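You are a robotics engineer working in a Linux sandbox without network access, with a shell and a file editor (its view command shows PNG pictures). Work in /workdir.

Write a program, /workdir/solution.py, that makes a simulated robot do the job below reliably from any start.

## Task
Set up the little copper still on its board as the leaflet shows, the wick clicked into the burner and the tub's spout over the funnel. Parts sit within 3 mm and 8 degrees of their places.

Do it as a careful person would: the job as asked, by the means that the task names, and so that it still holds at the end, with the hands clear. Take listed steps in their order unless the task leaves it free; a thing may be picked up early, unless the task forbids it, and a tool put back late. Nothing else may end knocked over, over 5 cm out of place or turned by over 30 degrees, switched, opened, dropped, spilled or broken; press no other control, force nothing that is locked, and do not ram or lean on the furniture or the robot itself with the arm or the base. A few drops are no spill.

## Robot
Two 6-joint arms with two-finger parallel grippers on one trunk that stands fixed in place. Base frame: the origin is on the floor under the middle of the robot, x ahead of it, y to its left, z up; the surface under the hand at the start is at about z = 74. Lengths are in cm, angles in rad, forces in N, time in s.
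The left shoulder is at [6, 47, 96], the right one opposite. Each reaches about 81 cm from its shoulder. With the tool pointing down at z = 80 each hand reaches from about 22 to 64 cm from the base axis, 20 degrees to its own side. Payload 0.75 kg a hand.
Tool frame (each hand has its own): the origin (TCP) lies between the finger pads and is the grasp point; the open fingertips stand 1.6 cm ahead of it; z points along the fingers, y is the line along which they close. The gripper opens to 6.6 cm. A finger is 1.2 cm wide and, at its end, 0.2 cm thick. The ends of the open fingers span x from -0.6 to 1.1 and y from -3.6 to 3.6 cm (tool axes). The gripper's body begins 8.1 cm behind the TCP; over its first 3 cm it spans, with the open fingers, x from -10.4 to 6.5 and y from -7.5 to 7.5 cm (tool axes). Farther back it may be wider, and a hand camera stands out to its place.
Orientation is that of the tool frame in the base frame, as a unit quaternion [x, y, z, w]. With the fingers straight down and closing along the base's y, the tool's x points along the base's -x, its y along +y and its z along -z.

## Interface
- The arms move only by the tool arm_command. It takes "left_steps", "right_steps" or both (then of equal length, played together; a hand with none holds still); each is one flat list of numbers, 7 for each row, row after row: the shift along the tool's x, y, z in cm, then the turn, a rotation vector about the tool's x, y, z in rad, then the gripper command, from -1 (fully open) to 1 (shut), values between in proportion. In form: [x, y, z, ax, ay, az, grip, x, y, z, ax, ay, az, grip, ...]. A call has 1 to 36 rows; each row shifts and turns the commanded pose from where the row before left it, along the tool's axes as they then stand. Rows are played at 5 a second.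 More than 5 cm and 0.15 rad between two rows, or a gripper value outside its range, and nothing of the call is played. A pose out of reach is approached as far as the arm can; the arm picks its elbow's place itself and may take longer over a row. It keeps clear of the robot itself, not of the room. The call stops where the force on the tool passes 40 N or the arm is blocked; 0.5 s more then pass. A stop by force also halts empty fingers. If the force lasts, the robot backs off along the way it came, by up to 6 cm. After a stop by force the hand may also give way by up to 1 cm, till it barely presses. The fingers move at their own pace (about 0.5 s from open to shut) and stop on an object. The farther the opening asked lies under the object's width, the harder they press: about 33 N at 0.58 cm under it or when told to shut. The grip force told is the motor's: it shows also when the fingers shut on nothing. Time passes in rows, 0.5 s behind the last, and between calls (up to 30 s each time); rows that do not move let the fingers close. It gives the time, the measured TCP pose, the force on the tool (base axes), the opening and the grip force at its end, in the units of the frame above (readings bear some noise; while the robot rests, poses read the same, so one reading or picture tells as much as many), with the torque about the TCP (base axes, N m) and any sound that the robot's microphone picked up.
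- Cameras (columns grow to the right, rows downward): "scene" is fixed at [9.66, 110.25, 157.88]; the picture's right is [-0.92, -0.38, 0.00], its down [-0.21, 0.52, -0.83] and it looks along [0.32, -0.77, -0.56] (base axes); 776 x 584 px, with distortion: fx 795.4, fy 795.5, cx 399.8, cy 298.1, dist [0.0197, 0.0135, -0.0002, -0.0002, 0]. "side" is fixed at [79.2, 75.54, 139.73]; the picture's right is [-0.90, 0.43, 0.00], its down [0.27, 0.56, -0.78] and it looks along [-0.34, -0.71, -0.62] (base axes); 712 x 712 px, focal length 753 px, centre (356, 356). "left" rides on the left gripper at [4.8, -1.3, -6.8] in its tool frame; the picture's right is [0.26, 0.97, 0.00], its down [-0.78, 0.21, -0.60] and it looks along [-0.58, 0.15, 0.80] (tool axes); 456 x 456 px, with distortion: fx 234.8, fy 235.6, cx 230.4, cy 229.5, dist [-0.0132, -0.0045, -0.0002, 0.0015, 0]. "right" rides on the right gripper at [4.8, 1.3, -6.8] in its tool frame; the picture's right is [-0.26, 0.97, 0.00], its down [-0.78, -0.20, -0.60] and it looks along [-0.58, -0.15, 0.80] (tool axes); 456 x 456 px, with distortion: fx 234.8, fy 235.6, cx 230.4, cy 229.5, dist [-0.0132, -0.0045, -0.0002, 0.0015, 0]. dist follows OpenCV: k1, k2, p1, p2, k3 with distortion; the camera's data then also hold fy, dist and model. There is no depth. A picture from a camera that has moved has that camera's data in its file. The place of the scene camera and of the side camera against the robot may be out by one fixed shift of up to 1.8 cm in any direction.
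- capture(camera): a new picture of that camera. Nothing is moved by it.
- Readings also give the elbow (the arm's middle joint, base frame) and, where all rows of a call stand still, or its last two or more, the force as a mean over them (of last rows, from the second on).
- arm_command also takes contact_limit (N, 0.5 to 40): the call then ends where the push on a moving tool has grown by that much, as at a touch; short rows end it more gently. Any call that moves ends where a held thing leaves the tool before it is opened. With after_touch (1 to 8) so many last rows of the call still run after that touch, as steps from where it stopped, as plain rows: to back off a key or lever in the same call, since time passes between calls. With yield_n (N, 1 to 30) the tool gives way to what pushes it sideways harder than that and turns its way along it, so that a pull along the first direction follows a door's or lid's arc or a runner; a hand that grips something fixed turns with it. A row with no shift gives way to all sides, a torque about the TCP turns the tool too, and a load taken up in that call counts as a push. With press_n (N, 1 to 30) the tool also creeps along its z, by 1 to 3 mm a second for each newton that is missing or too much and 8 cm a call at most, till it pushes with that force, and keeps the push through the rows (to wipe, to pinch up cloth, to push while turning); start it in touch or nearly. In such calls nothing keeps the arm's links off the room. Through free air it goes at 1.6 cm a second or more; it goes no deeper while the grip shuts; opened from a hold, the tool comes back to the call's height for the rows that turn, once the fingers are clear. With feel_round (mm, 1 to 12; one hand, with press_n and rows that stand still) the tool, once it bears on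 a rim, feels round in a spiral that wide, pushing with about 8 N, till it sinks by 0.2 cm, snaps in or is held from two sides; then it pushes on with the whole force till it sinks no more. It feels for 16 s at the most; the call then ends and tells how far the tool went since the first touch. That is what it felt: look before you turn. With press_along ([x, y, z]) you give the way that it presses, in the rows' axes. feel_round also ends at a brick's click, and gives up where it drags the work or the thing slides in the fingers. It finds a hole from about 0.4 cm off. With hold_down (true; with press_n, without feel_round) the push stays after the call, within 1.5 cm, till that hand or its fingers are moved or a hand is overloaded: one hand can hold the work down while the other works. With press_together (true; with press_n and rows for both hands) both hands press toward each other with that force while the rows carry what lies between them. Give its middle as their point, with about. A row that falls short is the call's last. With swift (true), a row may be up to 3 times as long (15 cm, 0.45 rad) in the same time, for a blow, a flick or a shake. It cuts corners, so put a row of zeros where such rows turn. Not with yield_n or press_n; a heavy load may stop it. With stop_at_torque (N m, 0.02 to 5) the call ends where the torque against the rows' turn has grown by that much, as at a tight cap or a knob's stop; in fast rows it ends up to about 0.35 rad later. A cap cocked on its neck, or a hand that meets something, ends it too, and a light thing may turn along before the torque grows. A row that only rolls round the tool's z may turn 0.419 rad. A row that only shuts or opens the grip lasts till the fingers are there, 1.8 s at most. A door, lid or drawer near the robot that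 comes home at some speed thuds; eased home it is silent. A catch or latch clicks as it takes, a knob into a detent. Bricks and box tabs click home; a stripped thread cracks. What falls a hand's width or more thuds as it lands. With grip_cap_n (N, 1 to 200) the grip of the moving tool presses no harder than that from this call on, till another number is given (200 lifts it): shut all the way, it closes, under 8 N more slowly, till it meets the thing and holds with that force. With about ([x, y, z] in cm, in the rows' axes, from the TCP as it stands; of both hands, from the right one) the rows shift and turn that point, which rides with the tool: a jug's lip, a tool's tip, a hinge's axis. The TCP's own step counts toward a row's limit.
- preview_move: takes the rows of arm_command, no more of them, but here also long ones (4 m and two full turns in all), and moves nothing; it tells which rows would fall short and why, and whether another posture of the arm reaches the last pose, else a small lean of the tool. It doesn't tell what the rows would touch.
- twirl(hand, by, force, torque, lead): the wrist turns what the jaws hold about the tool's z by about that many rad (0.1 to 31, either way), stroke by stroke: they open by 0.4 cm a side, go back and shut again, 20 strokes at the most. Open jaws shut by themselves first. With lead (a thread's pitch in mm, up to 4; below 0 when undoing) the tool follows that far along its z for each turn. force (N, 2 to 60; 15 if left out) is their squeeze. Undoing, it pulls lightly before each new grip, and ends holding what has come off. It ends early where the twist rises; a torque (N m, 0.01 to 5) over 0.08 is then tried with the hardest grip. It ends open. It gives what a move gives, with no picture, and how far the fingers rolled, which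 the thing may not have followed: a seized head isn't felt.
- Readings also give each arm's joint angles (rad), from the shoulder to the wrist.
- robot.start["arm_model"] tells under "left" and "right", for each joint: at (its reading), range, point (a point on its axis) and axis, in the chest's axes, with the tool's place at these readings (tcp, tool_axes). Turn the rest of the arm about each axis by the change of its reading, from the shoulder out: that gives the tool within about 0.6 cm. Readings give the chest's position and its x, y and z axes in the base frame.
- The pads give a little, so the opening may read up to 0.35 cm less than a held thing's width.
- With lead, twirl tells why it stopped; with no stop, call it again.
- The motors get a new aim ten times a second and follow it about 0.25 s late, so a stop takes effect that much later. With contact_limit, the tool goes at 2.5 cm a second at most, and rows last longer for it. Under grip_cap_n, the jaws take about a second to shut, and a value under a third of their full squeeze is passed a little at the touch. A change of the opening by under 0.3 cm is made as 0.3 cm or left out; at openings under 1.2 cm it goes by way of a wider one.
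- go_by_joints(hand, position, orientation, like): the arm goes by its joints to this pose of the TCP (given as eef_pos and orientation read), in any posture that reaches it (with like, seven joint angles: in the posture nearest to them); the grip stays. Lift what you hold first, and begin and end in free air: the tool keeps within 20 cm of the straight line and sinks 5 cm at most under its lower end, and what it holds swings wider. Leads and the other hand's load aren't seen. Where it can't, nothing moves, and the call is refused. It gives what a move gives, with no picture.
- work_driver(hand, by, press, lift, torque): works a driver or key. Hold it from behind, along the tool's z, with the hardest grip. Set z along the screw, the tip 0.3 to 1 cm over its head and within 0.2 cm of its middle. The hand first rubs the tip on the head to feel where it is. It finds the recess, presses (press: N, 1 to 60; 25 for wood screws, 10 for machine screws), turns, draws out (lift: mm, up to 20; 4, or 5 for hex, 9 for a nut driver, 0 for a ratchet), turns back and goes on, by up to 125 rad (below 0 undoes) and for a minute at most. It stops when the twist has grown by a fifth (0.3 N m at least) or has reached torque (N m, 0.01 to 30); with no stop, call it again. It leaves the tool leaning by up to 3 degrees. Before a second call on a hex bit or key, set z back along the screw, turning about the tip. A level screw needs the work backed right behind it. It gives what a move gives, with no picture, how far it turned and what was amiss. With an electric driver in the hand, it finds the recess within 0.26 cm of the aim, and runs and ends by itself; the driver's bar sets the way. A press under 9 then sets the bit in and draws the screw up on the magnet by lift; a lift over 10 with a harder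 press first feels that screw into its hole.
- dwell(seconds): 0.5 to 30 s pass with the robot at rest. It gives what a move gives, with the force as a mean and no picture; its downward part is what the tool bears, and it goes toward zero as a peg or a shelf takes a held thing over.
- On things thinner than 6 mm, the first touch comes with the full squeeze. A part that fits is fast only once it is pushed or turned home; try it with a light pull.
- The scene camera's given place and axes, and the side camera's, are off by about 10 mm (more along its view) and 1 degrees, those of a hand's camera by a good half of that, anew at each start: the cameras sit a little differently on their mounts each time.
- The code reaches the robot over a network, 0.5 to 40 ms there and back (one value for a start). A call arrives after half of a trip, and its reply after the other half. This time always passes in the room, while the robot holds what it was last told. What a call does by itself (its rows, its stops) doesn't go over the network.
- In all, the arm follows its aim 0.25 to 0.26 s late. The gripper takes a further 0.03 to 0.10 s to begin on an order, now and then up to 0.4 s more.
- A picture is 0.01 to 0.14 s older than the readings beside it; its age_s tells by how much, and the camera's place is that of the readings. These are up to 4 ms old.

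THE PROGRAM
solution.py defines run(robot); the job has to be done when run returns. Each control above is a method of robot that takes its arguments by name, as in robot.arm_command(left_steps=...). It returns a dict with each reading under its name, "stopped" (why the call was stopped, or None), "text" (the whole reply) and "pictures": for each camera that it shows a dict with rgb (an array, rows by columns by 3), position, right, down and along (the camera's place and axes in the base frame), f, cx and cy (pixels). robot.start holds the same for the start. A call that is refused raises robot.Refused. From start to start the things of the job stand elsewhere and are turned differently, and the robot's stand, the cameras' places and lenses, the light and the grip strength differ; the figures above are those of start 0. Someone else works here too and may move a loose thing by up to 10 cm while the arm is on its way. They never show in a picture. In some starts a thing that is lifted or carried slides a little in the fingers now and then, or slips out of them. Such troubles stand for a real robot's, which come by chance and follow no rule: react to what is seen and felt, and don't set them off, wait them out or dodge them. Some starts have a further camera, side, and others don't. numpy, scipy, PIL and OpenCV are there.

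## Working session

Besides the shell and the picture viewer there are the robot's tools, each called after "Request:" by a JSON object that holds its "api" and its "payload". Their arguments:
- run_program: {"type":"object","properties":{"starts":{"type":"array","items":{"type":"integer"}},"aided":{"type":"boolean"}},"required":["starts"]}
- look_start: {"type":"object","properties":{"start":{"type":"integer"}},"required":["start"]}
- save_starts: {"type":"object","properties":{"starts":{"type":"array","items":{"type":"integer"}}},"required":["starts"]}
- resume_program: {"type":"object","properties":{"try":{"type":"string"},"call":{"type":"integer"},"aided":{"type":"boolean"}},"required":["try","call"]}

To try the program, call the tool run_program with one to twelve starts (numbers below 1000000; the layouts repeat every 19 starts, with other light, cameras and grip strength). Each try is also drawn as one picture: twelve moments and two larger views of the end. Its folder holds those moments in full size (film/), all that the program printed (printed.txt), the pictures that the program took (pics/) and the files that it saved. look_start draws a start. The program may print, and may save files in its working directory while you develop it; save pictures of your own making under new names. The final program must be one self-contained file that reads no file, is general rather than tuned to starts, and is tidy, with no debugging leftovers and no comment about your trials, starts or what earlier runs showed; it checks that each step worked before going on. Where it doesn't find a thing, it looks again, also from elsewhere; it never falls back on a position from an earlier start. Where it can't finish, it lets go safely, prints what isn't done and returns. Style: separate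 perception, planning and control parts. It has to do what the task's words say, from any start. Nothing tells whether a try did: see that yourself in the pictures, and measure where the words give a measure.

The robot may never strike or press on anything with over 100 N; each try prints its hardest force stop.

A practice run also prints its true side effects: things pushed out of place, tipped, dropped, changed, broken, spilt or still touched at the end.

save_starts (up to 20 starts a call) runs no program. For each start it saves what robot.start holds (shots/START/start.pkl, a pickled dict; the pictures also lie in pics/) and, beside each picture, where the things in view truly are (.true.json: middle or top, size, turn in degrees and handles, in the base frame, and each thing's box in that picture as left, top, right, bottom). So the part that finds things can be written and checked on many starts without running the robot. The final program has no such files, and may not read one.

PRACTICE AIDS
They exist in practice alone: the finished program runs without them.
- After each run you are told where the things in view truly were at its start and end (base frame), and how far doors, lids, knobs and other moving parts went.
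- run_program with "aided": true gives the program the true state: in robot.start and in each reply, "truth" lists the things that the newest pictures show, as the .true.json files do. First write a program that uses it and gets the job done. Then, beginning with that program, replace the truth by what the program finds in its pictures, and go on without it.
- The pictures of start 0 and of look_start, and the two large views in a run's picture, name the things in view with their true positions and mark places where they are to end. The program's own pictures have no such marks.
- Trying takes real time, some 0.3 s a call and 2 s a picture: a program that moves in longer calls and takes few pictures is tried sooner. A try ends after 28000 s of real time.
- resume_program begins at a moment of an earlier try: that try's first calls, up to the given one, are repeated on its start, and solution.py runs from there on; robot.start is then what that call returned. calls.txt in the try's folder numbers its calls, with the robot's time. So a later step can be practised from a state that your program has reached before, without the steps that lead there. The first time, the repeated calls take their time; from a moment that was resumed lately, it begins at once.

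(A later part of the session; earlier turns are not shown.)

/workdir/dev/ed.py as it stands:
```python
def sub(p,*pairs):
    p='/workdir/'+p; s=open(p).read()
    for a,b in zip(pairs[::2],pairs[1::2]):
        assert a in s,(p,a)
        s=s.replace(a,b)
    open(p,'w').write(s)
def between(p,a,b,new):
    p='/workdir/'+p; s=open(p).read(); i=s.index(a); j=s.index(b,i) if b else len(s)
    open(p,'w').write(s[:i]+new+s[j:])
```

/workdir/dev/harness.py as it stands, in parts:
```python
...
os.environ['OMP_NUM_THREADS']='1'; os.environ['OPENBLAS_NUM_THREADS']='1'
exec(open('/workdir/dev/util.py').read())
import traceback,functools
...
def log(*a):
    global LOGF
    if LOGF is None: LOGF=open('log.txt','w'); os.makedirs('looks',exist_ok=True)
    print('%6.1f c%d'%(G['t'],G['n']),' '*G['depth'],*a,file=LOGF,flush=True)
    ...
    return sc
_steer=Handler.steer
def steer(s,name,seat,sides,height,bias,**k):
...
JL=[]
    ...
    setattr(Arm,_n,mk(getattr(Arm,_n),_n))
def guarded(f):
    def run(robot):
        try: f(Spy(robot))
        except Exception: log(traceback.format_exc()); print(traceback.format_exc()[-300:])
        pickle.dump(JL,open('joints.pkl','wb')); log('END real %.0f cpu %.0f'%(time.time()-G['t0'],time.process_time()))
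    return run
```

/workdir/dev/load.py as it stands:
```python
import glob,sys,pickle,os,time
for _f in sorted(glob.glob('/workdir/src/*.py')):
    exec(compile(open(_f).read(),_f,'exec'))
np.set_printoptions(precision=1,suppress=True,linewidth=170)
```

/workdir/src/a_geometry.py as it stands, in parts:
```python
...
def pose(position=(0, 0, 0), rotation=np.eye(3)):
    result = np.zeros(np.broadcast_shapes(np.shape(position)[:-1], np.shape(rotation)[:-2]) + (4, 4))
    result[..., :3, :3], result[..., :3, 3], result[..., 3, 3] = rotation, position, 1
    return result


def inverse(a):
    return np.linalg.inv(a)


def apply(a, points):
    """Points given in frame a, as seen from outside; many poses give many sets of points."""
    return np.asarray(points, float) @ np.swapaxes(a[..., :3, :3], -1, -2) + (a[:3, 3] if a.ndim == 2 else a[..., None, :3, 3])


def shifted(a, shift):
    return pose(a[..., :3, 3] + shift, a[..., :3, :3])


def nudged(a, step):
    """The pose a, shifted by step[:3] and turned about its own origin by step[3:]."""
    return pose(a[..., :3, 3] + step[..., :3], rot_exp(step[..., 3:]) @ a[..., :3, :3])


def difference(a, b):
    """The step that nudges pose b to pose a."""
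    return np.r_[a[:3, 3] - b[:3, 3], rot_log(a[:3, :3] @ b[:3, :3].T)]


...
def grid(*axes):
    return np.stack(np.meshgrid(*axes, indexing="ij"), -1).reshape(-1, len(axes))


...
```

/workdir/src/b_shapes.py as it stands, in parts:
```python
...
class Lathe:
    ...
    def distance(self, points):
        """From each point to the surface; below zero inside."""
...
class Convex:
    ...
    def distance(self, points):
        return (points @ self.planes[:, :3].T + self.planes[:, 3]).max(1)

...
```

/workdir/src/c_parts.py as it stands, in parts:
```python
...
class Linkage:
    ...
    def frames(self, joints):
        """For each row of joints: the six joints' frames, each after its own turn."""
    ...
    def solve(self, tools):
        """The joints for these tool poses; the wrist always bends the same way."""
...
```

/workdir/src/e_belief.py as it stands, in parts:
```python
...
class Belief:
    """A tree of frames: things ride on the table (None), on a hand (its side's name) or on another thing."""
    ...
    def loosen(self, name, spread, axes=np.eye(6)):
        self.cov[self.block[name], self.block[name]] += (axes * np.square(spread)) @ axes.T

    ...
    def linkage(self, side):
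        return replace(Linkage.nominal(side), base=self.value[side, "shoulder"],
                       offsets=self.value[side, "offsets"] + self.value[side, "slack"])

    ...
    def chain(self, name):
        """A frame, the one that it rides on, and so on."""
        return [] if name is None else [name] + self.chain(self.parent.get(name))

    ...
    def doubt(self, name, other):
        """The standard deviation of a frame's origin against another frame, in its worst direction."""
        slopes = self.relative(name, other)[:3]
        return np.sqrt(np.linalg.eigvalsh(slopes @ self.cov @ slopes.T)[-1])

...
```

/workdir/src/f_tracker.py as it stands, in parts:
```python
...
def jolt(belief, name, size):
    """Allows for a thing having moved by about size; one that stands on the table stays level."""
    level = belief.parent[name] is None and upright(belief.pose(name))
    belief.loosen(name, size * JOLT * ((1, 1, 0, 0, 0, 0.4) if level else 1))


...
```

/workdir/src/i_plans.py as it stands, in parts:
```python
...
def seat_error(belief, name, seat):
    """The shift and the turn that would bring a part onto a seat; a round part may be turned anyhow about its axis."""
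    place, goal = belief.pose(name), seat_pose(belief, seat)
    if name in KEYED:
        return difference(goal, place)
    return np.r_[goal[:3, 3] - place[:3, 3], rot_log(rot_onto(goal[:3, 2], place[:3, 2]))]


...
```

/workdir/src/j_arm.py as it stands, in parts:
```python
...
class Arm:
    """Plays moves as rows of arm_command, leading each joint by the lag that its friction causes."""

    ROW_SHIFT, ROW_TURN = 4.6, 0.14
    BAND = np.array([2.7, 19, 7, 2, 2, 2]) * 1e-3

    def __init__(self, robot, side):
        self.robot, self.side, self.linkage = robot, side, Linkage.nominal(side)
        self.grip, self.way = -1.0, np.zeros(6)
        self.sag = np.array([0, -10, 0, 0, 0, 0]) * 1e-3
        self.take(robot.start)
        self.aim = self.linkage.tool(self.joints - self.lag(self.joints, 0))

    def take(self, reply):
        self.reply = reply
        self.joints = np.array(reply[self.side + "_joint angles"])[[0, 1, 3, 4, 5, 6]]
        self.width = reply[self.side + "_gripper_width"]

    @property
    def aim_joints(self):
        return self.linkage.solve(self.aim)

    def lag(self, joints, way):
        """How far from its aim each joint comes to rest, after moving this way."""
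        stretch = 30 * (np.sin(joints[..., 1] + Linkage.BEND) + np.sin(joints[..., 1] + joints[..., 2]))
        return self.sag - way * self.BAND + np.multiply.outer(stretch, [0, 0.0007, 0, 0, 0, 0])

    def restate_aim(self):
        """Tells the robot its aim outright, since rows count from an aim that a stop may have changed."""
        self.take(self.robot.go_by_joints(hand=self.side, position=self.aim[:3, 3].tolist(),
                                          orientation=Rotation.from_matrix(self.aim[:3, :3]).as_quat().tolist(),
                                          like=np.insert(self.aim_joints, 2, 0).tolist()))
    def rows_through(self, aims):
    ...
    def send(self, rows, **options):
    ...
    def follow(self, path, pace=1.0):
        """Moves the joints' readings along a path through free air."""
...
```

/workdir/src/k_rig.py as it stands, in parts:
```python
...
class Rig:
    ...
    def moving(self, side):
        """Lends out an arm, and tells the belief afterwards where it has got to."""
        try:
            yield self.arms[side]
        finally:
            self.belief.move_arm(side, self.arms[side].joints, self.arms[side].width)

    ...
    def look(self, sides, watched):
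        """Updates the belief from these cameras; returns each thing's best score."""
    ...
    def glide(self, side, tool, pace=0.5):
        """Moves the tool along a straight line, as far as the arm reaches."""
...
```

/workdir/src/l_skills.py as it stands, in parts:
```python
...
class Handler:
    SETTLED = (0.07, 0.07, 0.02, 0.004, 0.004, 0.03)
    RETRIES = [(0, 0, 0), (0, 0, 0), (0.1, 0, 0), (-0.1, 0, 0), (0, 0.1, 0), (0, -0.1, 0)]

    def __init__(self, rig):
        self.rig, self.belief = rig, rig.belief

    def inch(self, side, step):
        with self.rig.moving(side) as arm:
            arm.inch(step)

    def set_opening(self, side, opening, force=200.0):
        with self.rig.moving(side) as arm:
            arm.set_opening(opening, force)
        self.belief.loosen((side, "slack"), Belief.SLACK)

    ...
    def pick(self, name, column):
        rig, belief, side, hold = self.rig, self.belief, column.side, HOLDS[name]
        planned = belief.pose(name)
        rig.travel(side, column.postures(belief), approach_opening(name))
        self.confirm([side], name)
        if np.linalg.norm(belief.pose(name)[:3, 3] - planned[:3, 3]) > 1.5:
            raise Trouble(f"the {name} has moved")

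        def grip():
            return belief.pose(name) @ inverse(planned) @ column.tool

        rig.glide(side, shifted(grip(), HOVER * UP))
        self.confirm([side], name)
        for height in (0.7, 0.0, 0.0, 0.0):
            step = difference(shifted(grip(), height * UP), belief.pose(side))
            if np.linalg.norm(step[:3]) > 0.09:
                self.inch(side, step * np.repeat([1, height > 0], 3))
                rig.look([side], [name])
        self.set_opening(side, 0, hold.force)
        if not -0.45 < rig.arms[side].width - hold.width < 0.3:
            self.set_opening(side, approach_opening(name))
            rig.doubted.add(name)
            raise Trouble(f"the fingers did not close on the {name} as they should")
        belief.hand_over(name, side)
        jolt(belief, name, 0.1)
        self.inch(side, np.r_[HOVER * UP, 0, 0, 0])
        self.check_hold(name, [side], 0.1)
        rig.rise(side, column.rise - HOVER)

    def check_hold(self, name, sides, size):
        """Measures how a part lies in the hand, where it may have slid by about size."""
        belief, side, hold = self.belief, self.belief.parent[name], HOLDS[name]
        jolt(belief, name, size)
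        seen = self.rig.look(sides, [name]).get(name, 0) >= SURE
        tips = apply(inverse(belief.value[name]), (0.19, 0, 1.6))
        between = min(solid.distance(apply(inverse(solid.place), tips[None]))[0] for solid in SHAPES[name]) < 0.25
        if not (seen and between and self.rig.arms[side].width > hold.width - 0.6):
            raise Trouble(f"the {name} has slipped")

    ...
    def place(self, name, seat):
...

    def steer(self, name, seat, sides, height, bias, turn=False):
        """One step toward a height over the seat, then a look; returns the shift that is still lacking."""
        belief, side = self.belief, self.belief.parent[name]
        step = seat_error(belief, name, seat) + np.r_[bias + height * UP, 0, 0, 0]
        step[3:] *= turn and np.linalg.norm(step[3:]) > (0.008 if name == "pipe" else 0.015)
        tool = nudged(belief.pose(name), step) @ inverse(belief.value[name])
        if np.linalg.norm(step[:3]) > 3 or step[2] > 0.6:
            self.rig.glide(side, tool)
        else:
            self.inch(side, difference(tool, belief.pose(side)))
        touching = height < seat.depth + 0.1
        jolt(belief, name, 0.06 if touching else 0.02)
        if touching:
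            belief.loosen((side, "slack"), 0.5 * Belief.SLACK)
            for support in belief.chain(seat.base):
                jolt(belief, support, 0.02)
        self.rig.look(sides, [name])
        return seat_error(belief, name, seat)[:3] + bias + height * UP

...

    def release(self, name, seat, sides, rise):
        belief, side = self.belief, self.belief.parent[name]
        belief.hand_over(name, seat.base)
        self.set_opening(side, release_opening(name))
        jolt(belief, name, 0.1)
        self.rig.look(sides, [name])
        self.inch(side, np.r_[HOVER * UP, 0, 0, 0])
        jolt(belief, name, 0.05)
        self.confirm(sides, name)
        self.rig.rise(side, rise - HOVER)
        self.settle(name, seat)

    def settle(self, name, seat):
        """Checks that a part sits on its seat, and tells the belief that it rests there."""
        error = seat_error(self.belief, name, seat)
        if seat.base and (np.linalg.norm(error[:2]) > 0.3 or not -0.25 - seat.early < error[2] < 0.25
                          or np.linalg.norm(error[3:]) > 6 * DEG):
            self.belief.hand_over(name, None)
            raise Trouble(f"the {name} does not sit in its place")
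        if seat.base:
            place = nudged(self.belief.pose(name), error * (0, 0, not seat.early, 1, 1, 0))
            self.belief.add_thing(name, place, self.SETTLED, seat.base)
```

```bash
cd /workdir; cat > /tmp/p.py <<'EOF'
import sys; sys.path.insert(0,'/workdir/dev')
from ed import *
sub('src/j_arm.py',
'''    BAND = np.array([2.7, 19, 7, 2, 2, 2]) * 1e-3
''','''    BAND = np.array([2.5, 20, 8, 3, 3, 3]) * 1e-3
    BACK_OFF = np.array([14, 0, 28, 0, 0, 0]) * 1e-3
''',
'''        self.joints = np.array(reply[self.side + "_joint angles"])[[0, 1, 3, 4, 5, 6]]
''','''        rough = self.linkage.tool(np.array(reply[self.side + "_joint angles"])[[0, 1, 3, 4, 5, 6]])
        self.joints = self.linkage.solve(pose(reply[self.side + "_eef_pos"], rough[:3, :3]))
''',
'''    @property
    def aim_joints(self):''','''    @property
    def tool(self):
        return self.linkage.tool(self.joints)

    @property
    def aim_joints(self):''')
between('src/j_arm.py','    def inch(','    def set_opening','''    def inch(self, step, tip=(0, 0, 0), tolerance=0.045):
        """A short, exact step of a point on the tool. The big joints always end going one way, so their lag cancels."""
        goal = nudged(self.tool, step)
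        wrists = self.linkage.frames(np.array([self.joints - self.BACK_OFF, self.joints]))[4][:, :3, 3]
        back = wrists[0] - wrists[1]
        if step[3:].any() or step[2] > 0.15 or self.way[:3].min() < 1:
            self.follow(self.linkage.solve(shifted(goal, [0.5 * back + 0.8 * UP, 0 * UP])))
        for gain in (1, 0.8, 0.6, 0.6, 0.6):
            error = apply(goal, tip) - apply(self.tool, tip)
            if np.linalg.norm(error[:2]) < tolerance and error[2] > -0.15:
                break
            aim = shifted(self.aim, np.r_[gain * error[:2], min(error[2], 0)])
            self.send(self.rows_through(shifted(aim, [back, back, 0 * UP])))

    def slide(self, shift, **options):
        """Goes on slowly without turning, as down into a hole."""
        count = int(np.linalg.norm(shift) / 0.35) + 1
        self.send(self.rows_through(shifted(self.aim, np.linspace(0, shift, count + 1)[1:])), **options)

''')
between('src/l_skills.py','    def inch(','    def set_opening','''    def inch(self, side, step, tip=(0, 0, 0), tolerance=0.045):
        with self.rig.moving(side) as arm:
            arm.inch(step, tip, tolerance)

    def slide(self, side, shift):
        with self.rig.moving(side) as arm:
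            arm.slide(shift)

    def lift(self, side, height):
        self.rig.glide(side, shifted(self.belief.pose(side), height * UP), 0.12)

''')
between('src/l_skills.py','        for height in (0.7, 0.0','        self.set_opening(side, 0,','''        for attempt in range(3):
            step = difference(shifted(grip(), (1.2 - 0.2 * attempt) * UP), belief.pose(side))
            if attempt == 0 or np.linalg.norm(step[:2]) > 0.1:
                self.inch(side, step * np.repeat([1, attempt == 0], 3), tolerance=0.08)
                rig.look([side], [name])
        for _ in range(3):
            height = belief.pose(side)[2, 3] - grip()[2, 3]
            if height > 0.08:
                self.slide(side, -height * UP)
                rig.look([side], [name])
''')
sub('src/l_skills.py','self.inch(side, np.r_[HOVER * UP, 0, 0, 0])','self.lift(side, HOVER)',
'''        tips = apply(inverse(belief.value[name]), (0.19, 0, 1.6))
        between = min(solid.distance(apply(inverse(solid.place), tips[None]))[0] for solid in SHAPES[name]) < 0.25
''','''        pads = apply(inverse(belief.value[name]), grid([0.19], (-hold.width / 2, hold.width / 2), [1.3]))
        between = np.min([solid.distance(apply(inverse(solid.place), pads)) for solid in SHAPES[name]], 0).max() < 0.4
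''')
between('src/l_skills.py','    def steer(','    def release','''    def lacking(self, name, seat, goal):
        """The shift that would bring a held part to an offset from its seat."""
        return seat_error(self.belief, name, seat)[:3] + goal

    def steer(self, name, seat, sides, goal, turn=False):
        """Brings a held part to an offset from its seat, through free air, and looks."""
        belief, side = self.belief, self.belief.parent[name]
        step = seat_error(belief, name, seat) + np.r_[goal, 0, 0, 0]
        step[3:] *= turn and np.linalg.norm(step[3:]) > (0.008 if name == "pipe" else 0.015)
        tool = nudged(belief.pose(name), step) @ inverse(belief.value[name])
        if goal[2] > seat.depth + 2:
            self.rig.glide(side, tool)
        else:
            move = difference(tool, belief.pose(side)) * np.repeat([1, step[3:].any()], 3)
            self.inch(side, move, belief.value[name][:3, 3], 0.1 if turn else 0.045)
        jolt(belief, name, 0.02)
        self.rig.look(sides, [name])

    def lower(self, name, seat, sides, goal):
        """Lowers a held part toward an offset from its seat, where it may touch, and looks."""
        belief, side = self.belief, self.belief.parent[name]
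        shift = self.lacking(name, seat, goal)
        self.slide(side, shift * (1, 1, 1) if np.linalg.norm(shift[:2]) > 0.12 else shift * UP)
        jolt(belief, name, 0.06)
        belief.loosen((side, "slack"), 0.5 * Belief.SLACK)
        for support in belief.chain(seat.base):
            jolt(belief, support, 0.02)
        self.rig.look(sides, [name])

    def insert(self, name, seat, sides, bias):
        """Lines a part up over its seat and lowers it; tells whether it went in."""
        self.steer(name, seat, sides, bias + (seat.depth + HOVER) * UP, turn=True)
        self.steer(name, seat, sides, bias + (seat.depth + 1.3) * UP, turn=True)
        for gap in (0.6, 0.5, 0.4, 0.35, 0.3):
            self.steer(name, seat, sides, bias + (seat.depth + gap) * UP)
            if np.linalg.norm(self.lacking(name, seat, bias)[:2]) < (0.06 if seat.base else 0.3):
                break
        end = seat.early or -0.15
        for height in [*np.arange(seat.depth - 0.5, end + 0.4, -1.5), end]:
            for _ in range(2):
                self.lower(name, seat, sides, bias + height * UP)
                if -self.lacking(name, seat, 0)[2] < max(height, 0) + self.HIGH:
                    break
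            else:
                return False
        return True

''')
sub('src/l_skills.py','''    RETRIES =''','''    HIGH = 0.25
    RETRIES =''','error[2] < 0.25','error[2] < 0.3','-0.25 - seat.early <','-self.HIGH - 0.1 - seat.early <')
between('dev/harness.py','_steer=Handler.steer','_open=','''for _n in ('steer','lower'):
    def mk(f,n):
        def g(s,name,seat,sides,goal,**k):
            f(s,name,seat,sides,goal,**k); side=s.belief.parent[name]; T=G['truth']; tr=''
            if name in T and seat.base in T and name not in('pipe','wick'): tr='true %s'%(apply(T[seat.base],seat.place[:3,3])-T[name][:3,3]+goal)
            log(n,'h%.2f lack %s tilt %s doubt %.2f'%(goal[2],s.lacking(name,seat,goal),(seat_error(s.belief,name,seat)[3:]/DEG).round(1),s.belief.doubt(name,seat.base)),tr,'F',np.array(s.rig.arms[side].reply[side+'_contact_force']).round())
        return g
    setattr(Handler,_n,mk(getattr(Handler,_n),_n))
''')
between('dev/harness.py','JL=[]','def guarded','')
sub('dev/harness.py',"pickle.dump(JL,open('joints.pkl','wb')); ","")
EOF
python /tmp/p.py; cat > solution.py <<'EOF'
exec(open('/workdir/dev/harness.py').read())
@guarded
def run(robot):
    job=Job(robot); job.todo.remove('wick'); job.PATIENCE=4; Handler.HIGH=.33; Handler.RETRIES=Handler.RETRIES[:3]
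    job.run()
EOF
python -c "exec(open('/workdir/dev/load.py').read())"; df -h /workdir | tail -1; du -sh runs
```

```text
/dev/vda        252G  3.1G   79G   4% /
1.4G	runs
```

Request:
{"api": "run_program", "payload": {"starts": [7,8,14,1], "aided": true}}

```text
start 7: the program ran to its end; ended at 450 s after 480 calls; force stops 0; side effects: trial sieve is still touched; picture: runs/023_start7/film.png
truly, at the start (base frame, cm): still board middle [50.0, 0.1, 75.5], turned -95.0 degrees; spirit burner middle [38.4, 46.4, 75.3], turned -92.0 degrees; iron trivet middle [34.8, 36.5, 77.1], turned -10.0 degrees; copper boiler middle [53.0, 36.0, 78.4], turned -90.0 degrees; mash sieve middle [68.1, 30.0, 75.6], turned 128.0 degrees; copper helmet middle [51.6, 49.9, 77.3], turned -77.0 degrees; oak pillar middle [30.0, -21.3, 78.3], turned -102.0 degrees; cooling tub middle [48.3, -29.0, 77.9], turned -179.0 degrees; copper coil middle [32.8, -39.5, 78.2], turned -111.0 degrees; swan neck pipe middle [32.0, 0.7, 79.5], turned -98.0 degrees; dial thermometer middle [60.9, 20.6, 75.7], turned -152.0 degrees; blue flask middle [37.5, -27.2, 76.8], turned 107.0 degrees; small funnel middle [37.2, -20.0, 75.5], turned -107.0 degrees; wick plug middle [37.9, 27.0, 75.0], turned 93.0 degrees; pipe holder middle [32.4, 3.7, 76.5], turned -98.0 degrees
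truly, at the end (base frame, cm): still board middle [50.0, 0.1, 75.5], turned -95.0 degrees; spirit burner middle [50.8, 8.0, 76.7], turned -32.0 degrees; iron trivet middle [50.8, 8.0, 78.5], turned -76.0 degrees; copper boiler middle [51.0, 7.9, 85.4], turned -122.0 degrees; mash sieve middle [51.1, 7.7, 89.9], turned 97.0 degrees; copper helmet middle [51.6, 49.9, 77.3], turned -77.0 degrees; oak pillar middle [30.0, -21.3, 78.3], turned -102.0 degrees; cooling tub middle [48.3, -29.0, 77.9], turned -179.0 degrees; copper coil middle [32.8, -39.5, 78.2], turned -111.0 degrees; swan neck pipe middle [32.0, 0.7, 79.5], turned -98.0 degrees; dial thermometer middle [60.9, 20.6, 75.7], turned -152.0 degrees; blue flask middle [37.5, -27.2, 76.8], turned 107.0 degrees; small funnel middle [37.2, -20.0, 75.5], turned -107.0 degrees; wick plug middle [37.9, 27.0, 75.0], turned 93.0 degrees; pipe holder middle [32.4, 3.7, 76.5], turned -98.0 degrees; leaflet middle [77.0, 0.4, 87.3], turned -94.0 degrees
Trying again: the burner is not where it was believed to be
Trying again: the sieve does not go into its place
Trying again: the sieve does not go into its place
Trying again: the sieve does not go into its place
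^^^^^^^^^^^^^^^^^^^^^
  File "/workdir/src/k_rig.py", line 88, in _route
    path = space.route(arm.joints, goal, max(arm.width, opening or 0))
  File "/workdir/src/h_space.py", line 122, in route
    raise NoWay(f"no free way for the {self.side} arm")
<run_path>.NoWay: no free way for the left arm

start 8: the program ran to its end; ended at 139 s after 77 calls; force stops 0; side effects: none; picture: runs/023_start8/film.png
truly, at the start (base frame, cm): still board middle [44.8, 2.6, 75.5], turned -89.0 degrees; spirit burner middle [29.1, 44.2, 75.3], turned 96.0 degrees; iron trivet middle [36.3, 30.1, 77.1], turned -164.0 degrees; copper boiler middle [52.3, 27.3, 78.4], turned -87.0 degrees; mash sieve middle [41.2, 56.8, 75.6], turned -174.0 degrees; copper helmet middle [54.6, 40.4, 77.3], turned 9.0 degrees; oak pillar middle [41.9, -23.8, 78.3], turned -32.0 degrees; cooling tub middle [57.5, -8.0, 77.9], turned -87.0 degrees; copper coil middle [48.6, -40.4, 78.2], turned 103.0 degrees; swan neck pipe middle [33.6, 0.2, 79.5], turned -89.0 degrees; dial thermometer middle [45.4, 46.5, 75.7], turned 18.0 degrees; blue flask middle [60.0, -25.5, 76.8], turned -42.0 degrees; small funnel middle [41.7, -31.6, 75.5], turned -136.0 degrees; wick plug middle [31.6, 19.6, 75.9], turned 134.0 degrees; pipe holder middle [33.5, 3.3, 76.5], turned -89.0 degrees; leaflet middle [75.5, 6.9, 87.3], turned -92.0 degrees
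truly, at the end (base frame, cm): still board middle [44.8, 2.6, 75.5], turned -89.0 degrees; spirit burner middle [44.7, 10.5, 76.7], turned -49.0 degrees; iron trivet middle [40.9, 37.6, 77.1], turned -164.0 degrees; copper boiler middle [52.3, 27.3, 78.4], turned -87.0 degrees; mash sieve middle [41.2, 56.8, 75.6], turned -174.0 degrees; copper helmet middle [54.6, 40.4, 77.3], turned 9.0 degrees; oak pillar middle [41.9, -23.8, 78.3], turned -32.0 degrees; cooling tub middle [57.5, -8.0, 77.9], turned -87.0 degrees; copper coil middle [48.6, -40.4, 78.2], turned 103.0 degrees; swan neck pipe middle [33.6, 0.2, 79.5], turned -89.0 degrees; dial thermometer middle [45.4, 46.5, 75.7], turned 18.0 degrees; blue flask middle [60.0, -25.5, 76.8], turned -42.0 degrees; small funnel middle [41.7, -31.6, 75.5], turned -136.0 degrees; wick plug middle [31.6, 19.6, 75.9], turned 134.0 degrees
Trying again: the trivet is not where it was believed to be
Trying again: no hand can bring the trivet to its place
Trying again: no hand can bring the trivet to its place
Trying again: no hand can bring the trivet to its place

start 14: the program ran to its end; ended at 429 s after 441 calls; force stops 0; side effects: trial sieve is still touched; picture: runs/023_start14/film.png
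truly, at the start (base frame, cm): still board middle [48.0, 10.0, 75.5], turned -90.0 degrees; spirit burner middle [40.7, 46.3, 75.3], turned 31.0 degrees; iron trivet middle [35.2, 33.1, 77.1], turned 153.0 degrees; copper boiler middle [54.6, 40.2, 78.4], turned -173.0 degrees; mash sieve middle [30.9, 45.0, 75.6], turned -76.0 degrees; copper helmet middle [52.9, 57.5, 77.3], turned -133.0 degrees; oak pillar middle [49.4, -13.1, 78.3], turned 63.0 degrees; cooling tub middle [64.0, -18.5, 77.9], turned -120.0 degrees; copper coil middle [33.6, -21.0, 78.2], turned -153.0 degrees; swan neck pipe middle [30.4, 2.7, 79.5], turned -88.0 degrees; dial thermometer middle [34.5, 21.3, 75.7], turned 31.0 degrees; blue flask middle [63.3, -32.3, 76.8], turned 77.0 degrees; small funnel middle [37.6, 9.7, 75.5], turned 96.0 degrees; wick plug middle [58.2, 18.7, 75.0], turned 1.0 degrees; pipe holder middle [30.3, 5.7, 76.5], turned -88.0 degrees; leaflet middle [73.3, 16.6, 87.3], turned -87.0 degrees
truly, at the end (base frame, cm): still board middle [48.0, 10.0, 75.5], turned -90.0 degrees; spirit burner middle [48.0, 17.9, 76.7], turned -54.0 degrees; iron trivet middle [48.1, 17.9, 78.6], turned 100.0 degrees; copper boiler middle [48.3, 17.7, 85.5], turned 157.0 degrees; mash sieve middle [48.5, 17.5, 90.0], turned 165.0 degrees; copper helmet middle [52.9, 57.5, 77.3], turned -133.0 degrees; oak pillar middle [49.4, -13.1, 78.3], turned 63.0 degrees; cooling tub middle [64.0, -18.5, 77.9], turned -120.0 degrees; copper coil middle [33.6, -21.0, 78.2], turned -153.0 degrees; swan neck pipe middle [30.4, 2.7, 79.5], turned -88.0 degrees; dial thermometer middle [34.5, 21.3, 75.7], turned 31.0 degrees; blue flask middle [63.3, -32.3, 76.8], turned 77.0 degrees; small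 funnel middle [37.6, 9.7, 75.5], turned 96.0 degrees; wick plug middle [58.2, 18.7, 75.0], turned 1.0 degrees; pipe holder middle [30.3, 5.7, 76.5], turned -88.0 degrees; leaflet middle [73.3, 16.6, 87.3], turned -87.0 degrees
Trying again: the trivet is not where it was believed to be
Trying again: the sieve does not go into its place
Trying again: the sieve does not go into its place
Trying again: the sieve does not go into its place
^^^^^^^^^^^^^^^^^^^^^
  File "/workdir/src/k_rig.py", line 88, in _route
    path = space.route(arm.joints, goal, max(arm.width, opening or 0))
  File "/workdir/src/h_space.py", line 122, in route
    raise NoWay(f"no free way for the {self.side} arm")
<run_path>.NoWay: no free way for the left arm

start 1: the program ran to its end; ended at 149 s after 94 calls; force stops 0; side effects: none; picture: runs/023_start1/film.png
truly, at the start (base frame, cm): still board middle [46.5, 0.9, 75.5], turned -80.0 degrees; spirit burner middle [40.2, 40.0, 75.3], turned 130.0 degrees; iron trivet middle [38.3, 24.7, 77.1], turned -107.0 degrees; copper boiler middle [52.1, 25.5, 78.4], turned -90.0 degrees; mash sieve middle [62.1, 31.5, 75.6], turned -24.0 degrees; copper helmet middle [51.0, 38.5, 77.3], turned 92.0 degrees; oak pillar middle [42.4, -24.8, 78.3], turned 155.0 degrees; cooling tub middle [54.7, -25.8, 77.9], turned 17.0 degrees; copper coil middle [51.8, -40.8, 78.2], turned 129.0 degrees; swan neck pipe middle [31.1, -9.2, 79.5], turned -89.0 degrees; dial thermometer middle [60.7, -0.7, 75.7], turned 30.0 degrees; blue flask middle [33.5, -38.5, 76.8], turned -57.0 degrees; small funnel middle [40.8, -34.2, 75.5], turned 69.0 degrees; wick plug middle [40.0, 32.9, 75.0], turned 158.0 degrees; pipe holder middle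 [31.1, -6.1, 76.5], turned -89.0 degrees
truly, at the end (base frame, cm): still board middle [46.5, 0.9, 75.5], turned -80.0 degrees; spirit burner middle [40.2, 40.0, 75.3], turned 130.0 degrees; iron trivet middle [38.3, 24.7, 77.1], turned -107.0 degrees; copper boiler middle [52.1, 25.5, 78.4], turned -90.0 degrees; mash sieve middle [62.1, 31.5, 75.6], turned -24.0 degrees; copper helmet middle [51.0, 38.5, 77.3], turned 92.0 degrees; oak pillar middle [42.4, -24.8, 78.3], turned 155.0 degrees; cooling tub middle [54.7, -25.8, 77.9], turned 17.0 degrees; copper coil middle [51.8, -40.8, 78.2], turned 129.0 degrees; swan neck pipe middle [31.1, -9.2, 79.5], turned -89.0 degrees; dial thermometer middle [60.7, -0.7, 75.7], turned 30.0 degrees; blue flask middle [33.5, -38.5, 76.8], turned -57.0 degrees; small funnel middle [40.8, -34.2, 75.5], turned 69.0 degrees; wick plug middle [40.0, 32.9, 75.0], turned 158.0 degrees; pipe holder middle [31.1, -6.1, 76.5], turned -89.0 degrees
Trying again: the pillar is not to be found
Trying again: the pillar is not to be found
Trying again: the pillar is not to be found
Trying again: the pillar is not to be found
```

```bash
cd /workdir; sed -n '15,150p' runs/023_start7/log.txt | cut -c1-170
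```

```text
  22.2 c20  found ('thermometer', 'sieve', 'funnel') 8 {'thermometer': (0.94, [61.3, 20.8, 74.0], 0, 100), 'sieve': (1.12, [68.6, 30.3, 74.0], 0, -173), 'funnel': (1.09, 
  22.2 c20  found ('wick',) 8 {'wick': (0.94, [38.1, 28.1, 75.9], 135, -78)} 5.7s
  22.2 c20  pick burner col(left [38.49 46.47 76.59] lean19 b70 rise10.5)
  56.0 c22   L1 l burner=88 moved [-0.04  0.03 -0.  ] | hel94 w6.61
  57.6 c24   L2 l burner=18 moved [-0. -0. -0.] | hel93 w6.61
  57.6 c24   TROUBLE in pick the burner is not where it was believed to be
  57.6 c24  find_again burner
  57.6 c24   park right
  59.2 c25   take_view left [38.51 46.66 74.  ] ['burner']
  63.3 c28   park right
  64.0 c29   take_view left [38.51 46.66 74.  ] ['burner']
  68.4 c31   found ['burner'] 2 {'burner': (1.13, [41.2, 41.5, 74.0], 0, 24)} 3.2s
  68.4 c31  pick burner col(left [41.26 41.62 76.57] lean19 b-105 rise10.5)
  83.1 c34   L3 l burner=87 moved [ 0.12 -0.04  0.02] | boi92 tri95 wic78 w6.61
  85.2 c36   L4 l burner=89 moved [0.   0.02 0.02] | boi98 tri92 wic88 w6.61
  86.5 c38   L5 l burner=89 moved [ 0.02 -0.01 -0.  ] | boi97 tri93 wic82 w6.61
  87.9 c40   L6 l burner=89 moved [ 0.  0. -0.] | boi86 tri93 wic82 w6.61
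  89.7 c41   opening 0.00 -> 4.48
  91.9 c43   L7 l burner=89 inhand [-0.09 -0.09 -0.01] | boi98 tri95 wic85 w4.48
  93.8 c44  place burner seat(board )
  97.2 c45   take_view right [51.04  8.21 76.02] ['burner', 'board']
 102.2 c48   L8 r board=87 moved [ 0.1  -0.05 -0.  ] | hol96 pip93 bur85 the91 w6.58
 102.2 c48   L9 l board=86 moved [-0.01  0.02  0.  ] | bur85 w4.48
 102.2 c50   L10 r burner=88 inhand [ 0.03  0.02 -0.  ] | hol97 pip91 boa87 the85 w6.58
 102.2 c50   L11 l burner=86 inhand [-0.02 -0.02  0.  ] | boa86 w4.48
 102.2 c50   insert burner seat(board ) ['right', 'left'] [0 0 0]
 105.0 c53    L12 r burner=85 inhand [-0.  0.  0.] | hol96 pip90 boa86 the90 w6.58
 105.0 c53    L13 l burner=88 inhand [ 0. -0.  0.] | boa77 w4.48
 105.0 c53    steer h3.10 lack [ 0.11 -0.02  0.21] tilt [-0.6 -0.6 -0. ] doubt 0.02 true [ 0.1  -0.03  0.4 ] F [ 1. -1.  3.]
 109.0 c58    L14 r burner=86 inhand [ 0.    0.   -0.01] | hol96 pip91 boa86 the88 w6.58
 109.0 c58    L15 l burner=88 inhand [-0.    0.    0.01] | boa75 w4.48
 109.0 c58    steer h1.90 lack [ 0.03 -0.04  0.25] tilt [-0.3 -0.6  0. ] doubt 0.02 true [-0.   -0.03  0.4 ] F [ 2. -1.  2.]
 111.8 c62    L16 r burner=84 inhand [-0.    0.    0.01] | hol96 pip91 boa86 the88 w6.58
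 111.8 c62    L17 l burner=88 inhand [-0.  0.  0.] | boa75 w4.48
 111.8 c62    steer h1.20 lack [0.05 0.02 0.  ] tilt [-0.3 -0.6  0. ] doubt 0.02 true [ 0.1  -0.03  0.2 ] F [ 2. -1.  2.]
 113.7 c65    L18 r burner=86 inhand [-0.01 -0.02  0.04] | hol96 pip91 boa86 the87 w6.58
 113.7 c65    L19 l burner=94 inhand [0.05 0.01 0.01] | boa74 w4.44
 113.7 c65    lower h-0.15 lack [-0.02  0.09 -0.29] tilt [-0.5 -1.1  0. ] doubt 0.03 true [-0.    0.07 -0.15] F [ 1. -0.  8.]
 113.7 c65   release burner seat(board ) ['right', 'left'] 9.08
 115.2 c66    opening 5.80 -> 5.81
 115.2 c68    L20 r burner=90 moved [ 0.04 -0.03 -0.07] | hol96 pip91 the85 boa88 w6.58
 115.2 c68    L21 l burner=91 moved [-0.02  0.03  0.02] | boa71 w5.81
 118.6 c71    L22 r burner=89 moved [-0.02  0.   -0.01] | hol96 pip91 the85 boa87 w6.58
 118.6 c71    L23 l burner=91 moved [-0.    0.03  0.01] | boa77 w5.84
 120.1 c72    settle burner [-0.02  0.08 -0.1   0.05 -0.46  0.  ]
 120.1 c72  pick trivet col(left [35.69 32.49 80.59] lean9 b10 rise10.5)
 124.6 c74   L24 l trivet=93 moved [0.05 0.06 0.  ] | hol93 boi96 wic75 w1.82
 126.4 c76   L25 l trivet=92 moved [ 0. -0.  0.] | boi97 wic67 w1.82
 127.6 c78   L26 l trivet=92 moved [-0. -0.  0.] | boi98 wic61 w1.82
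 128.9 c80   L27 l trivet=91 moved [-0. -0.  0.] | boi98 wic61 w1.82
 130.1 c81   opening 0.00 -> 0.38
 132.4 c83   L28 l trivet=92 inhand [ 0.12 -0.08  0.04] | wic70 w0.38
 134.1 c84  place trivet seat(board )
 134.1 c84   park right
 142.0 c86   take_view right [51.06  8.23 75.98] ['trivet', 'board']
 147.7 c89   L29 r board=84 moved [ 0.01 -0.01  0.  ] | hol89 pip91 tri91 bur89 w6.58
 147.7 c89   L30 l board=94 moved [ 0.01  0.02 -0.  ] | hol99 tri92 fun96 bur91 w0.38
 147.7 c91   L31 r trivet=92 inhand [0.07 0.05 0.  ] | hol89 pip92 boa82 bur93 w6.58
 147.7 c91   L32 l trivet=93 inhand [-0.07 -0.05 -0.  ] | hol99 boa94 bur92 fun97 w0.38
 147.7 c91   insert trivet seat(board ) ['right', 'left'] [0 0 0]
 150.3 c94    L33 r trivet=87 inhand [ 0.    0.01 -0.  ] | hol89 pip93 boa82 bur86 w6.58
 150.3 c94    L34 l trivet=91 inhand [-0.01 -0.   -0.  ] | boa88 bur96 w0.38
 150.3 c94    steer h3.10 lack [0.02 0.01 0.19] tilt [-0.2 -0.2 -0. ] doubt 0.02 true [-0.    0.07  0.3 ] F [ 2. -1.  0.]
 151.8 c97    L35 r trivet=84 inhand [0.   0.01 0.  ] | hol88 pip92 boa79 bur75 w6.58
 151.8 c97    L36 l trivet=90 inhand [-0.   -0.01  0.01] | boa87 bur86 w0.38
 151.8 c97    steer h1.90 lack [-0.01 -0.09  0.08] tilt [-0.3 -0.3  0. ] doubt 0.02 true [-0.   -0.03  0.1 ] F [ 2. -2.  1.]
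 158.1 c104    L37 r trivet=81 inhand [ 0.01  0.01 -0.  ] | hol88 pip92 boa81 bur84 w6.58
 158.1 c104    L38 l trivet=91 inhand [-0.01 -0.01  0.01] | boa87 bur95 w0.38
 158.1 c104    steer h1.20 lack [ 0.02 -0.01  0.05] tilt [-0.2 -0.3  0. ] doubt 0.02 true [-0.    0.07  0.2 ] F [ 2. -1.  0.]
 160.1 c107    L39 r trivet=80 inhand [0.   0.03 0.03] | hol91 pip92 boa81 bur89 w6.58
 160.1 c107    L40 l trivet=89 inhand [-0.   -0.01 -0.03] | boa84 bur96 w0.38
 160.1 c107    lower h-0.15 lack [ 0.03 -0.01 -0.16] tilt [-0.2 -0.1 -0. ] doubt 0.02 true [-0.    0.07 -0.15] F [ 0. -2.  3.]
 160.1 c107   release trivet seat(board ) ['right', 'left'] 9.13
 161.8 c108    opening 1.58 -> 1.57
 161.8 c110    L41 r trivet=78 moved [ 0.08  0.08 -0.11] | hol89 pip91 boa82 bur89 w6.58
 161.8 c110    L42 l trivet=89 moved [-0.06 -0.09  0.06] | boa83 bur95 w1.57
 165.5 c113    L43 r trivet=81 moved [-0.    0.04 -0.  ] | hol91 pip90 boa82 bur88 w6.58
 165.5 c113    L44 l trivet=91 moved [-0.01 -0.04  0.  ] | boa89 bur96 w1.57
 167.7 c114    settle trivet [ 0.04  0.    0.04  0.34 -0.03  0.  ]
 167.7 c114  pick boiler col(left [53.15 36.35 83.14] lean20 b-11 rise10.5)
 171.4 c116   L45 l boiler=86 moved [-0.03  0.02  0.  ] | hel90 the88 sie95 w6.54
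 173.3 c118   L46 l boiler=87 moved [-0.  0.  0.] | hel88 the81 sie93 w6.54
 174.5 c120   L47 l boiler=87 moved [ 0.   -0.01  0.  ] | hel78 the79 sie94 w6.54
 175.9 c122   L48 l boiler=87 moved [ 0.01 -0.    0.  ] | the70 sie95 w6.54
 177.3 c124   L49 l boiler=87 moved [0. 0. 0.] | the83 sie93 w6.54
 178.4 c125   opening 0.00 -> 5.14
 181.0 c127   L50 l boiler=86 inhand [-0.18 -0.    0.04] | hel85 the81 sie92 w5.11
 182.7 c128  place boiler seat(trivet )
 185.3 c129   take_view right [51.08  8.22 81.59] ['boiler', 'trivet']
 186.5 c132   L51 r board=84 moved [0.   0.01 0.  ] | hol87 pip80 boi93 tri78 bur79 w6.58
 186.5 c132   L52 l board=87 moved [ 0.02 -0.   -0.  ] | boi55 the62 w5.08
 186.5 c134   L53 r boiler=94 inhand [0.07 0.04 0.02] | boa83 tri78 bur87 hol87 pip88 w6.58
 186.5 c134   L54 l boiler=82 inhand [ 0.25 -0.02  0.47] | boa89 the61 w5.08
 186.5 c134   insert boiler seat(trivet ) ['right', 'left'] [0 0 0]
 188.7 c137    L55 r boiler=92 inhand [ 0.    0.   -0.05] | boa85 tri82 bur82 hol88 pip83 w6.58
 188.7 c137    L56 l boiler=82 inhand [-0.01 -0.    0.04] | boa93 the67 w5.08
 188.7 c137    steer h3.10 lack [ 0.08 -0.28  0.22] tilt [-0.6 -0.6 -0. ] doubt 0.04 true [ 0.  -0.3  0.4] F [ 12. -11.  -2.]
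 192.4 c142    L57 r boiler=92 inhand [-0.01  0.01 -0.01] | boa84 tri80 bur83 hol89 pip83 w6.58
 192.4 c142    L58 l boiler=81 inhand [ 0.01 -0.01  0.02] | boa93 the74 w5.08
 192.4 c142    steer h1.90 lack [-0.01  0.01 -0.05] tilt [-0.5 -0.3 -0. ] doubt 0.04 true [0.  0.  0.2] F [ 1. -1.  0.]
 199.5 c150    L59 r boiler=92 inhand [-0.  0.  0.] | boa83 tri76 bur85 hol88 pip82 w6.58
 199.5 c150    L60 l boiler=81 inhand [ 0.   -0.    0.01] | boa93 the74 w5.08
 199.5 c150    steer h1.20 lack [0.07 0.02 0.2 ] tilt [-0.5 -0.4 -0. ] doubt 0.04 true [0.  0.  0.5] F [ 2. -1.  0.]
 202.2 c154    L61 r boiler=93 inhand [-0.   -0.    0.01] | boa84 tri77 bur81 hol88 pip84 w6.58
 202.2 c154    L62 l boiler=82 inhand [ 0. -0.  0.] | boa94 the76 w5.08
 202.2 c154    steer h1.10 lack [ 0.   -0.05  0.11] tilt [-0.6 -0.4 -0. ] doubt 0.03 true [0.  0.  0.4] F [ 2. -2.  0.]
 204.0 c157    L63 r boiler=92 inhand [-0.01 -0.01 -0.  ] | boa84 tri75 hol90 pip79 w6.58
 204.0 c157    L64 l boiler=81 inhand [0.   0.01 0.  ] | boa93 the86 w5.08
 204.0 c157    lower h-0.15 lack [-0.06  0.02 -0.32] tilt [-0.3 -0.1 -0. ] doubt 0.04 true [-0.1   0.   -0.05] F [ 1. -1.  4.]
 204.0 c157   release boiler seat(trivet ) ['right', 'left'] 4.10
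 205.6 c158    opening 6.48 -> 6.47
 205.6 c160    L65 r boiler=93 moved [-0.   -0.05 -0.07] | hol90 pip79 boa84 tri76 w6.58
 205.6 c160    L66 l boiler=83 moved [ 0.    0.01 -0.01] | the86 boa93 w6.47
 209.1 c163    L67 r boiler=91 moved [-0.01 -0.01 -0.02] | hol89 pip92 boa85 tri73 w6.58
 209.1 c163    L68 l boiler=85 moved [ 0.   -0.    0.02] | the77 boa94 w6.47
 210.3 c164    settle boiler [-0.05  0.07 -0.09  0.76 -0.01  0.  ]
 210.3 c164  pick sieve col(left [68.12 30.45 77.63] lean28 b-13 rise10.5)
 213.7 c166   L69 l sieve=93 moved [ 0.  0. -0.] |  w3.50
 215.2 c168   L70 l sieve=86 moved [ 0. -0. -0.] |  w3.50
 219.7 c173   L71 l sieve=88 moved [-0.01  0.    0.  ] |  w3.50
 221.1 c175   L72 l sieve=91 moved [-0.01  0.    0.  ] |  w3.50
 222.2 c176   opening 0.00 -> 1.33
 224.9 c178   L73 l sieve=91 inhand [-0.09  0.    0.01] |  w1.33
 226.4 c179  place sieve seat(boiler )
 229.0 c180   take_view right [51.17  8.16 89.81] ['sieve', 'boiler']
 230.2 c183   L74 r board=91 moved [-0.   -0.01  0.  ] | hol94 sie88 boi92 tri70 w6.58
 230.2 c183   L75 l board=93 moved [-0. -0.  0.] | the83 sie94 boi85 w1.33
 230.2 c185   L76 r sieve=87 inhand [-0.    0.04 -0.05] | boa91 boi91 tri71 hol93 w6.58
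 230.2 c185   L77 l sieve=95 inhand [ 0.   -0.04  0.03] | boa94 boi85 the83 w1.33
 230.2 c185   insert sieve seat(boiler ) ['right', 'left'] [0 0 0]
 232.1 c188    L78 r sieve=87 inhand [ 0.01  0.01 -0.03] | boa91 boi91 tri71 hol93 w6.58
 232.1 c188    L79 l sieve=94 inhand [-0.   -0.01  0.01] | boa94 boi87 the80 w1.33
 232.1 c188    steer h4.56 lack [ 0.06 -0.03  0.18] tilt [-0.5 -0.3 -0. ] doubt 0.02 true [0.1 0.  0.3] F [-3.  3.  0.]
 234.6 c192    L80 r sieve=89 inhand [ 0.  0. -0.] | boa91 boi90 tri71 w6.58
 234.6 c192    L81 l sieve=95 inhand [-0.   -0.    0.01] | boa93 boi87 the81 w1.33
 234.6 c192    steer h3.36 lack [-0.03 -0.01  0.15] tilt [-0.4 -0.1 -0. ] doubt 0.02 true [0.1 0.  0.2] F [ 2. -0.  3.]
```

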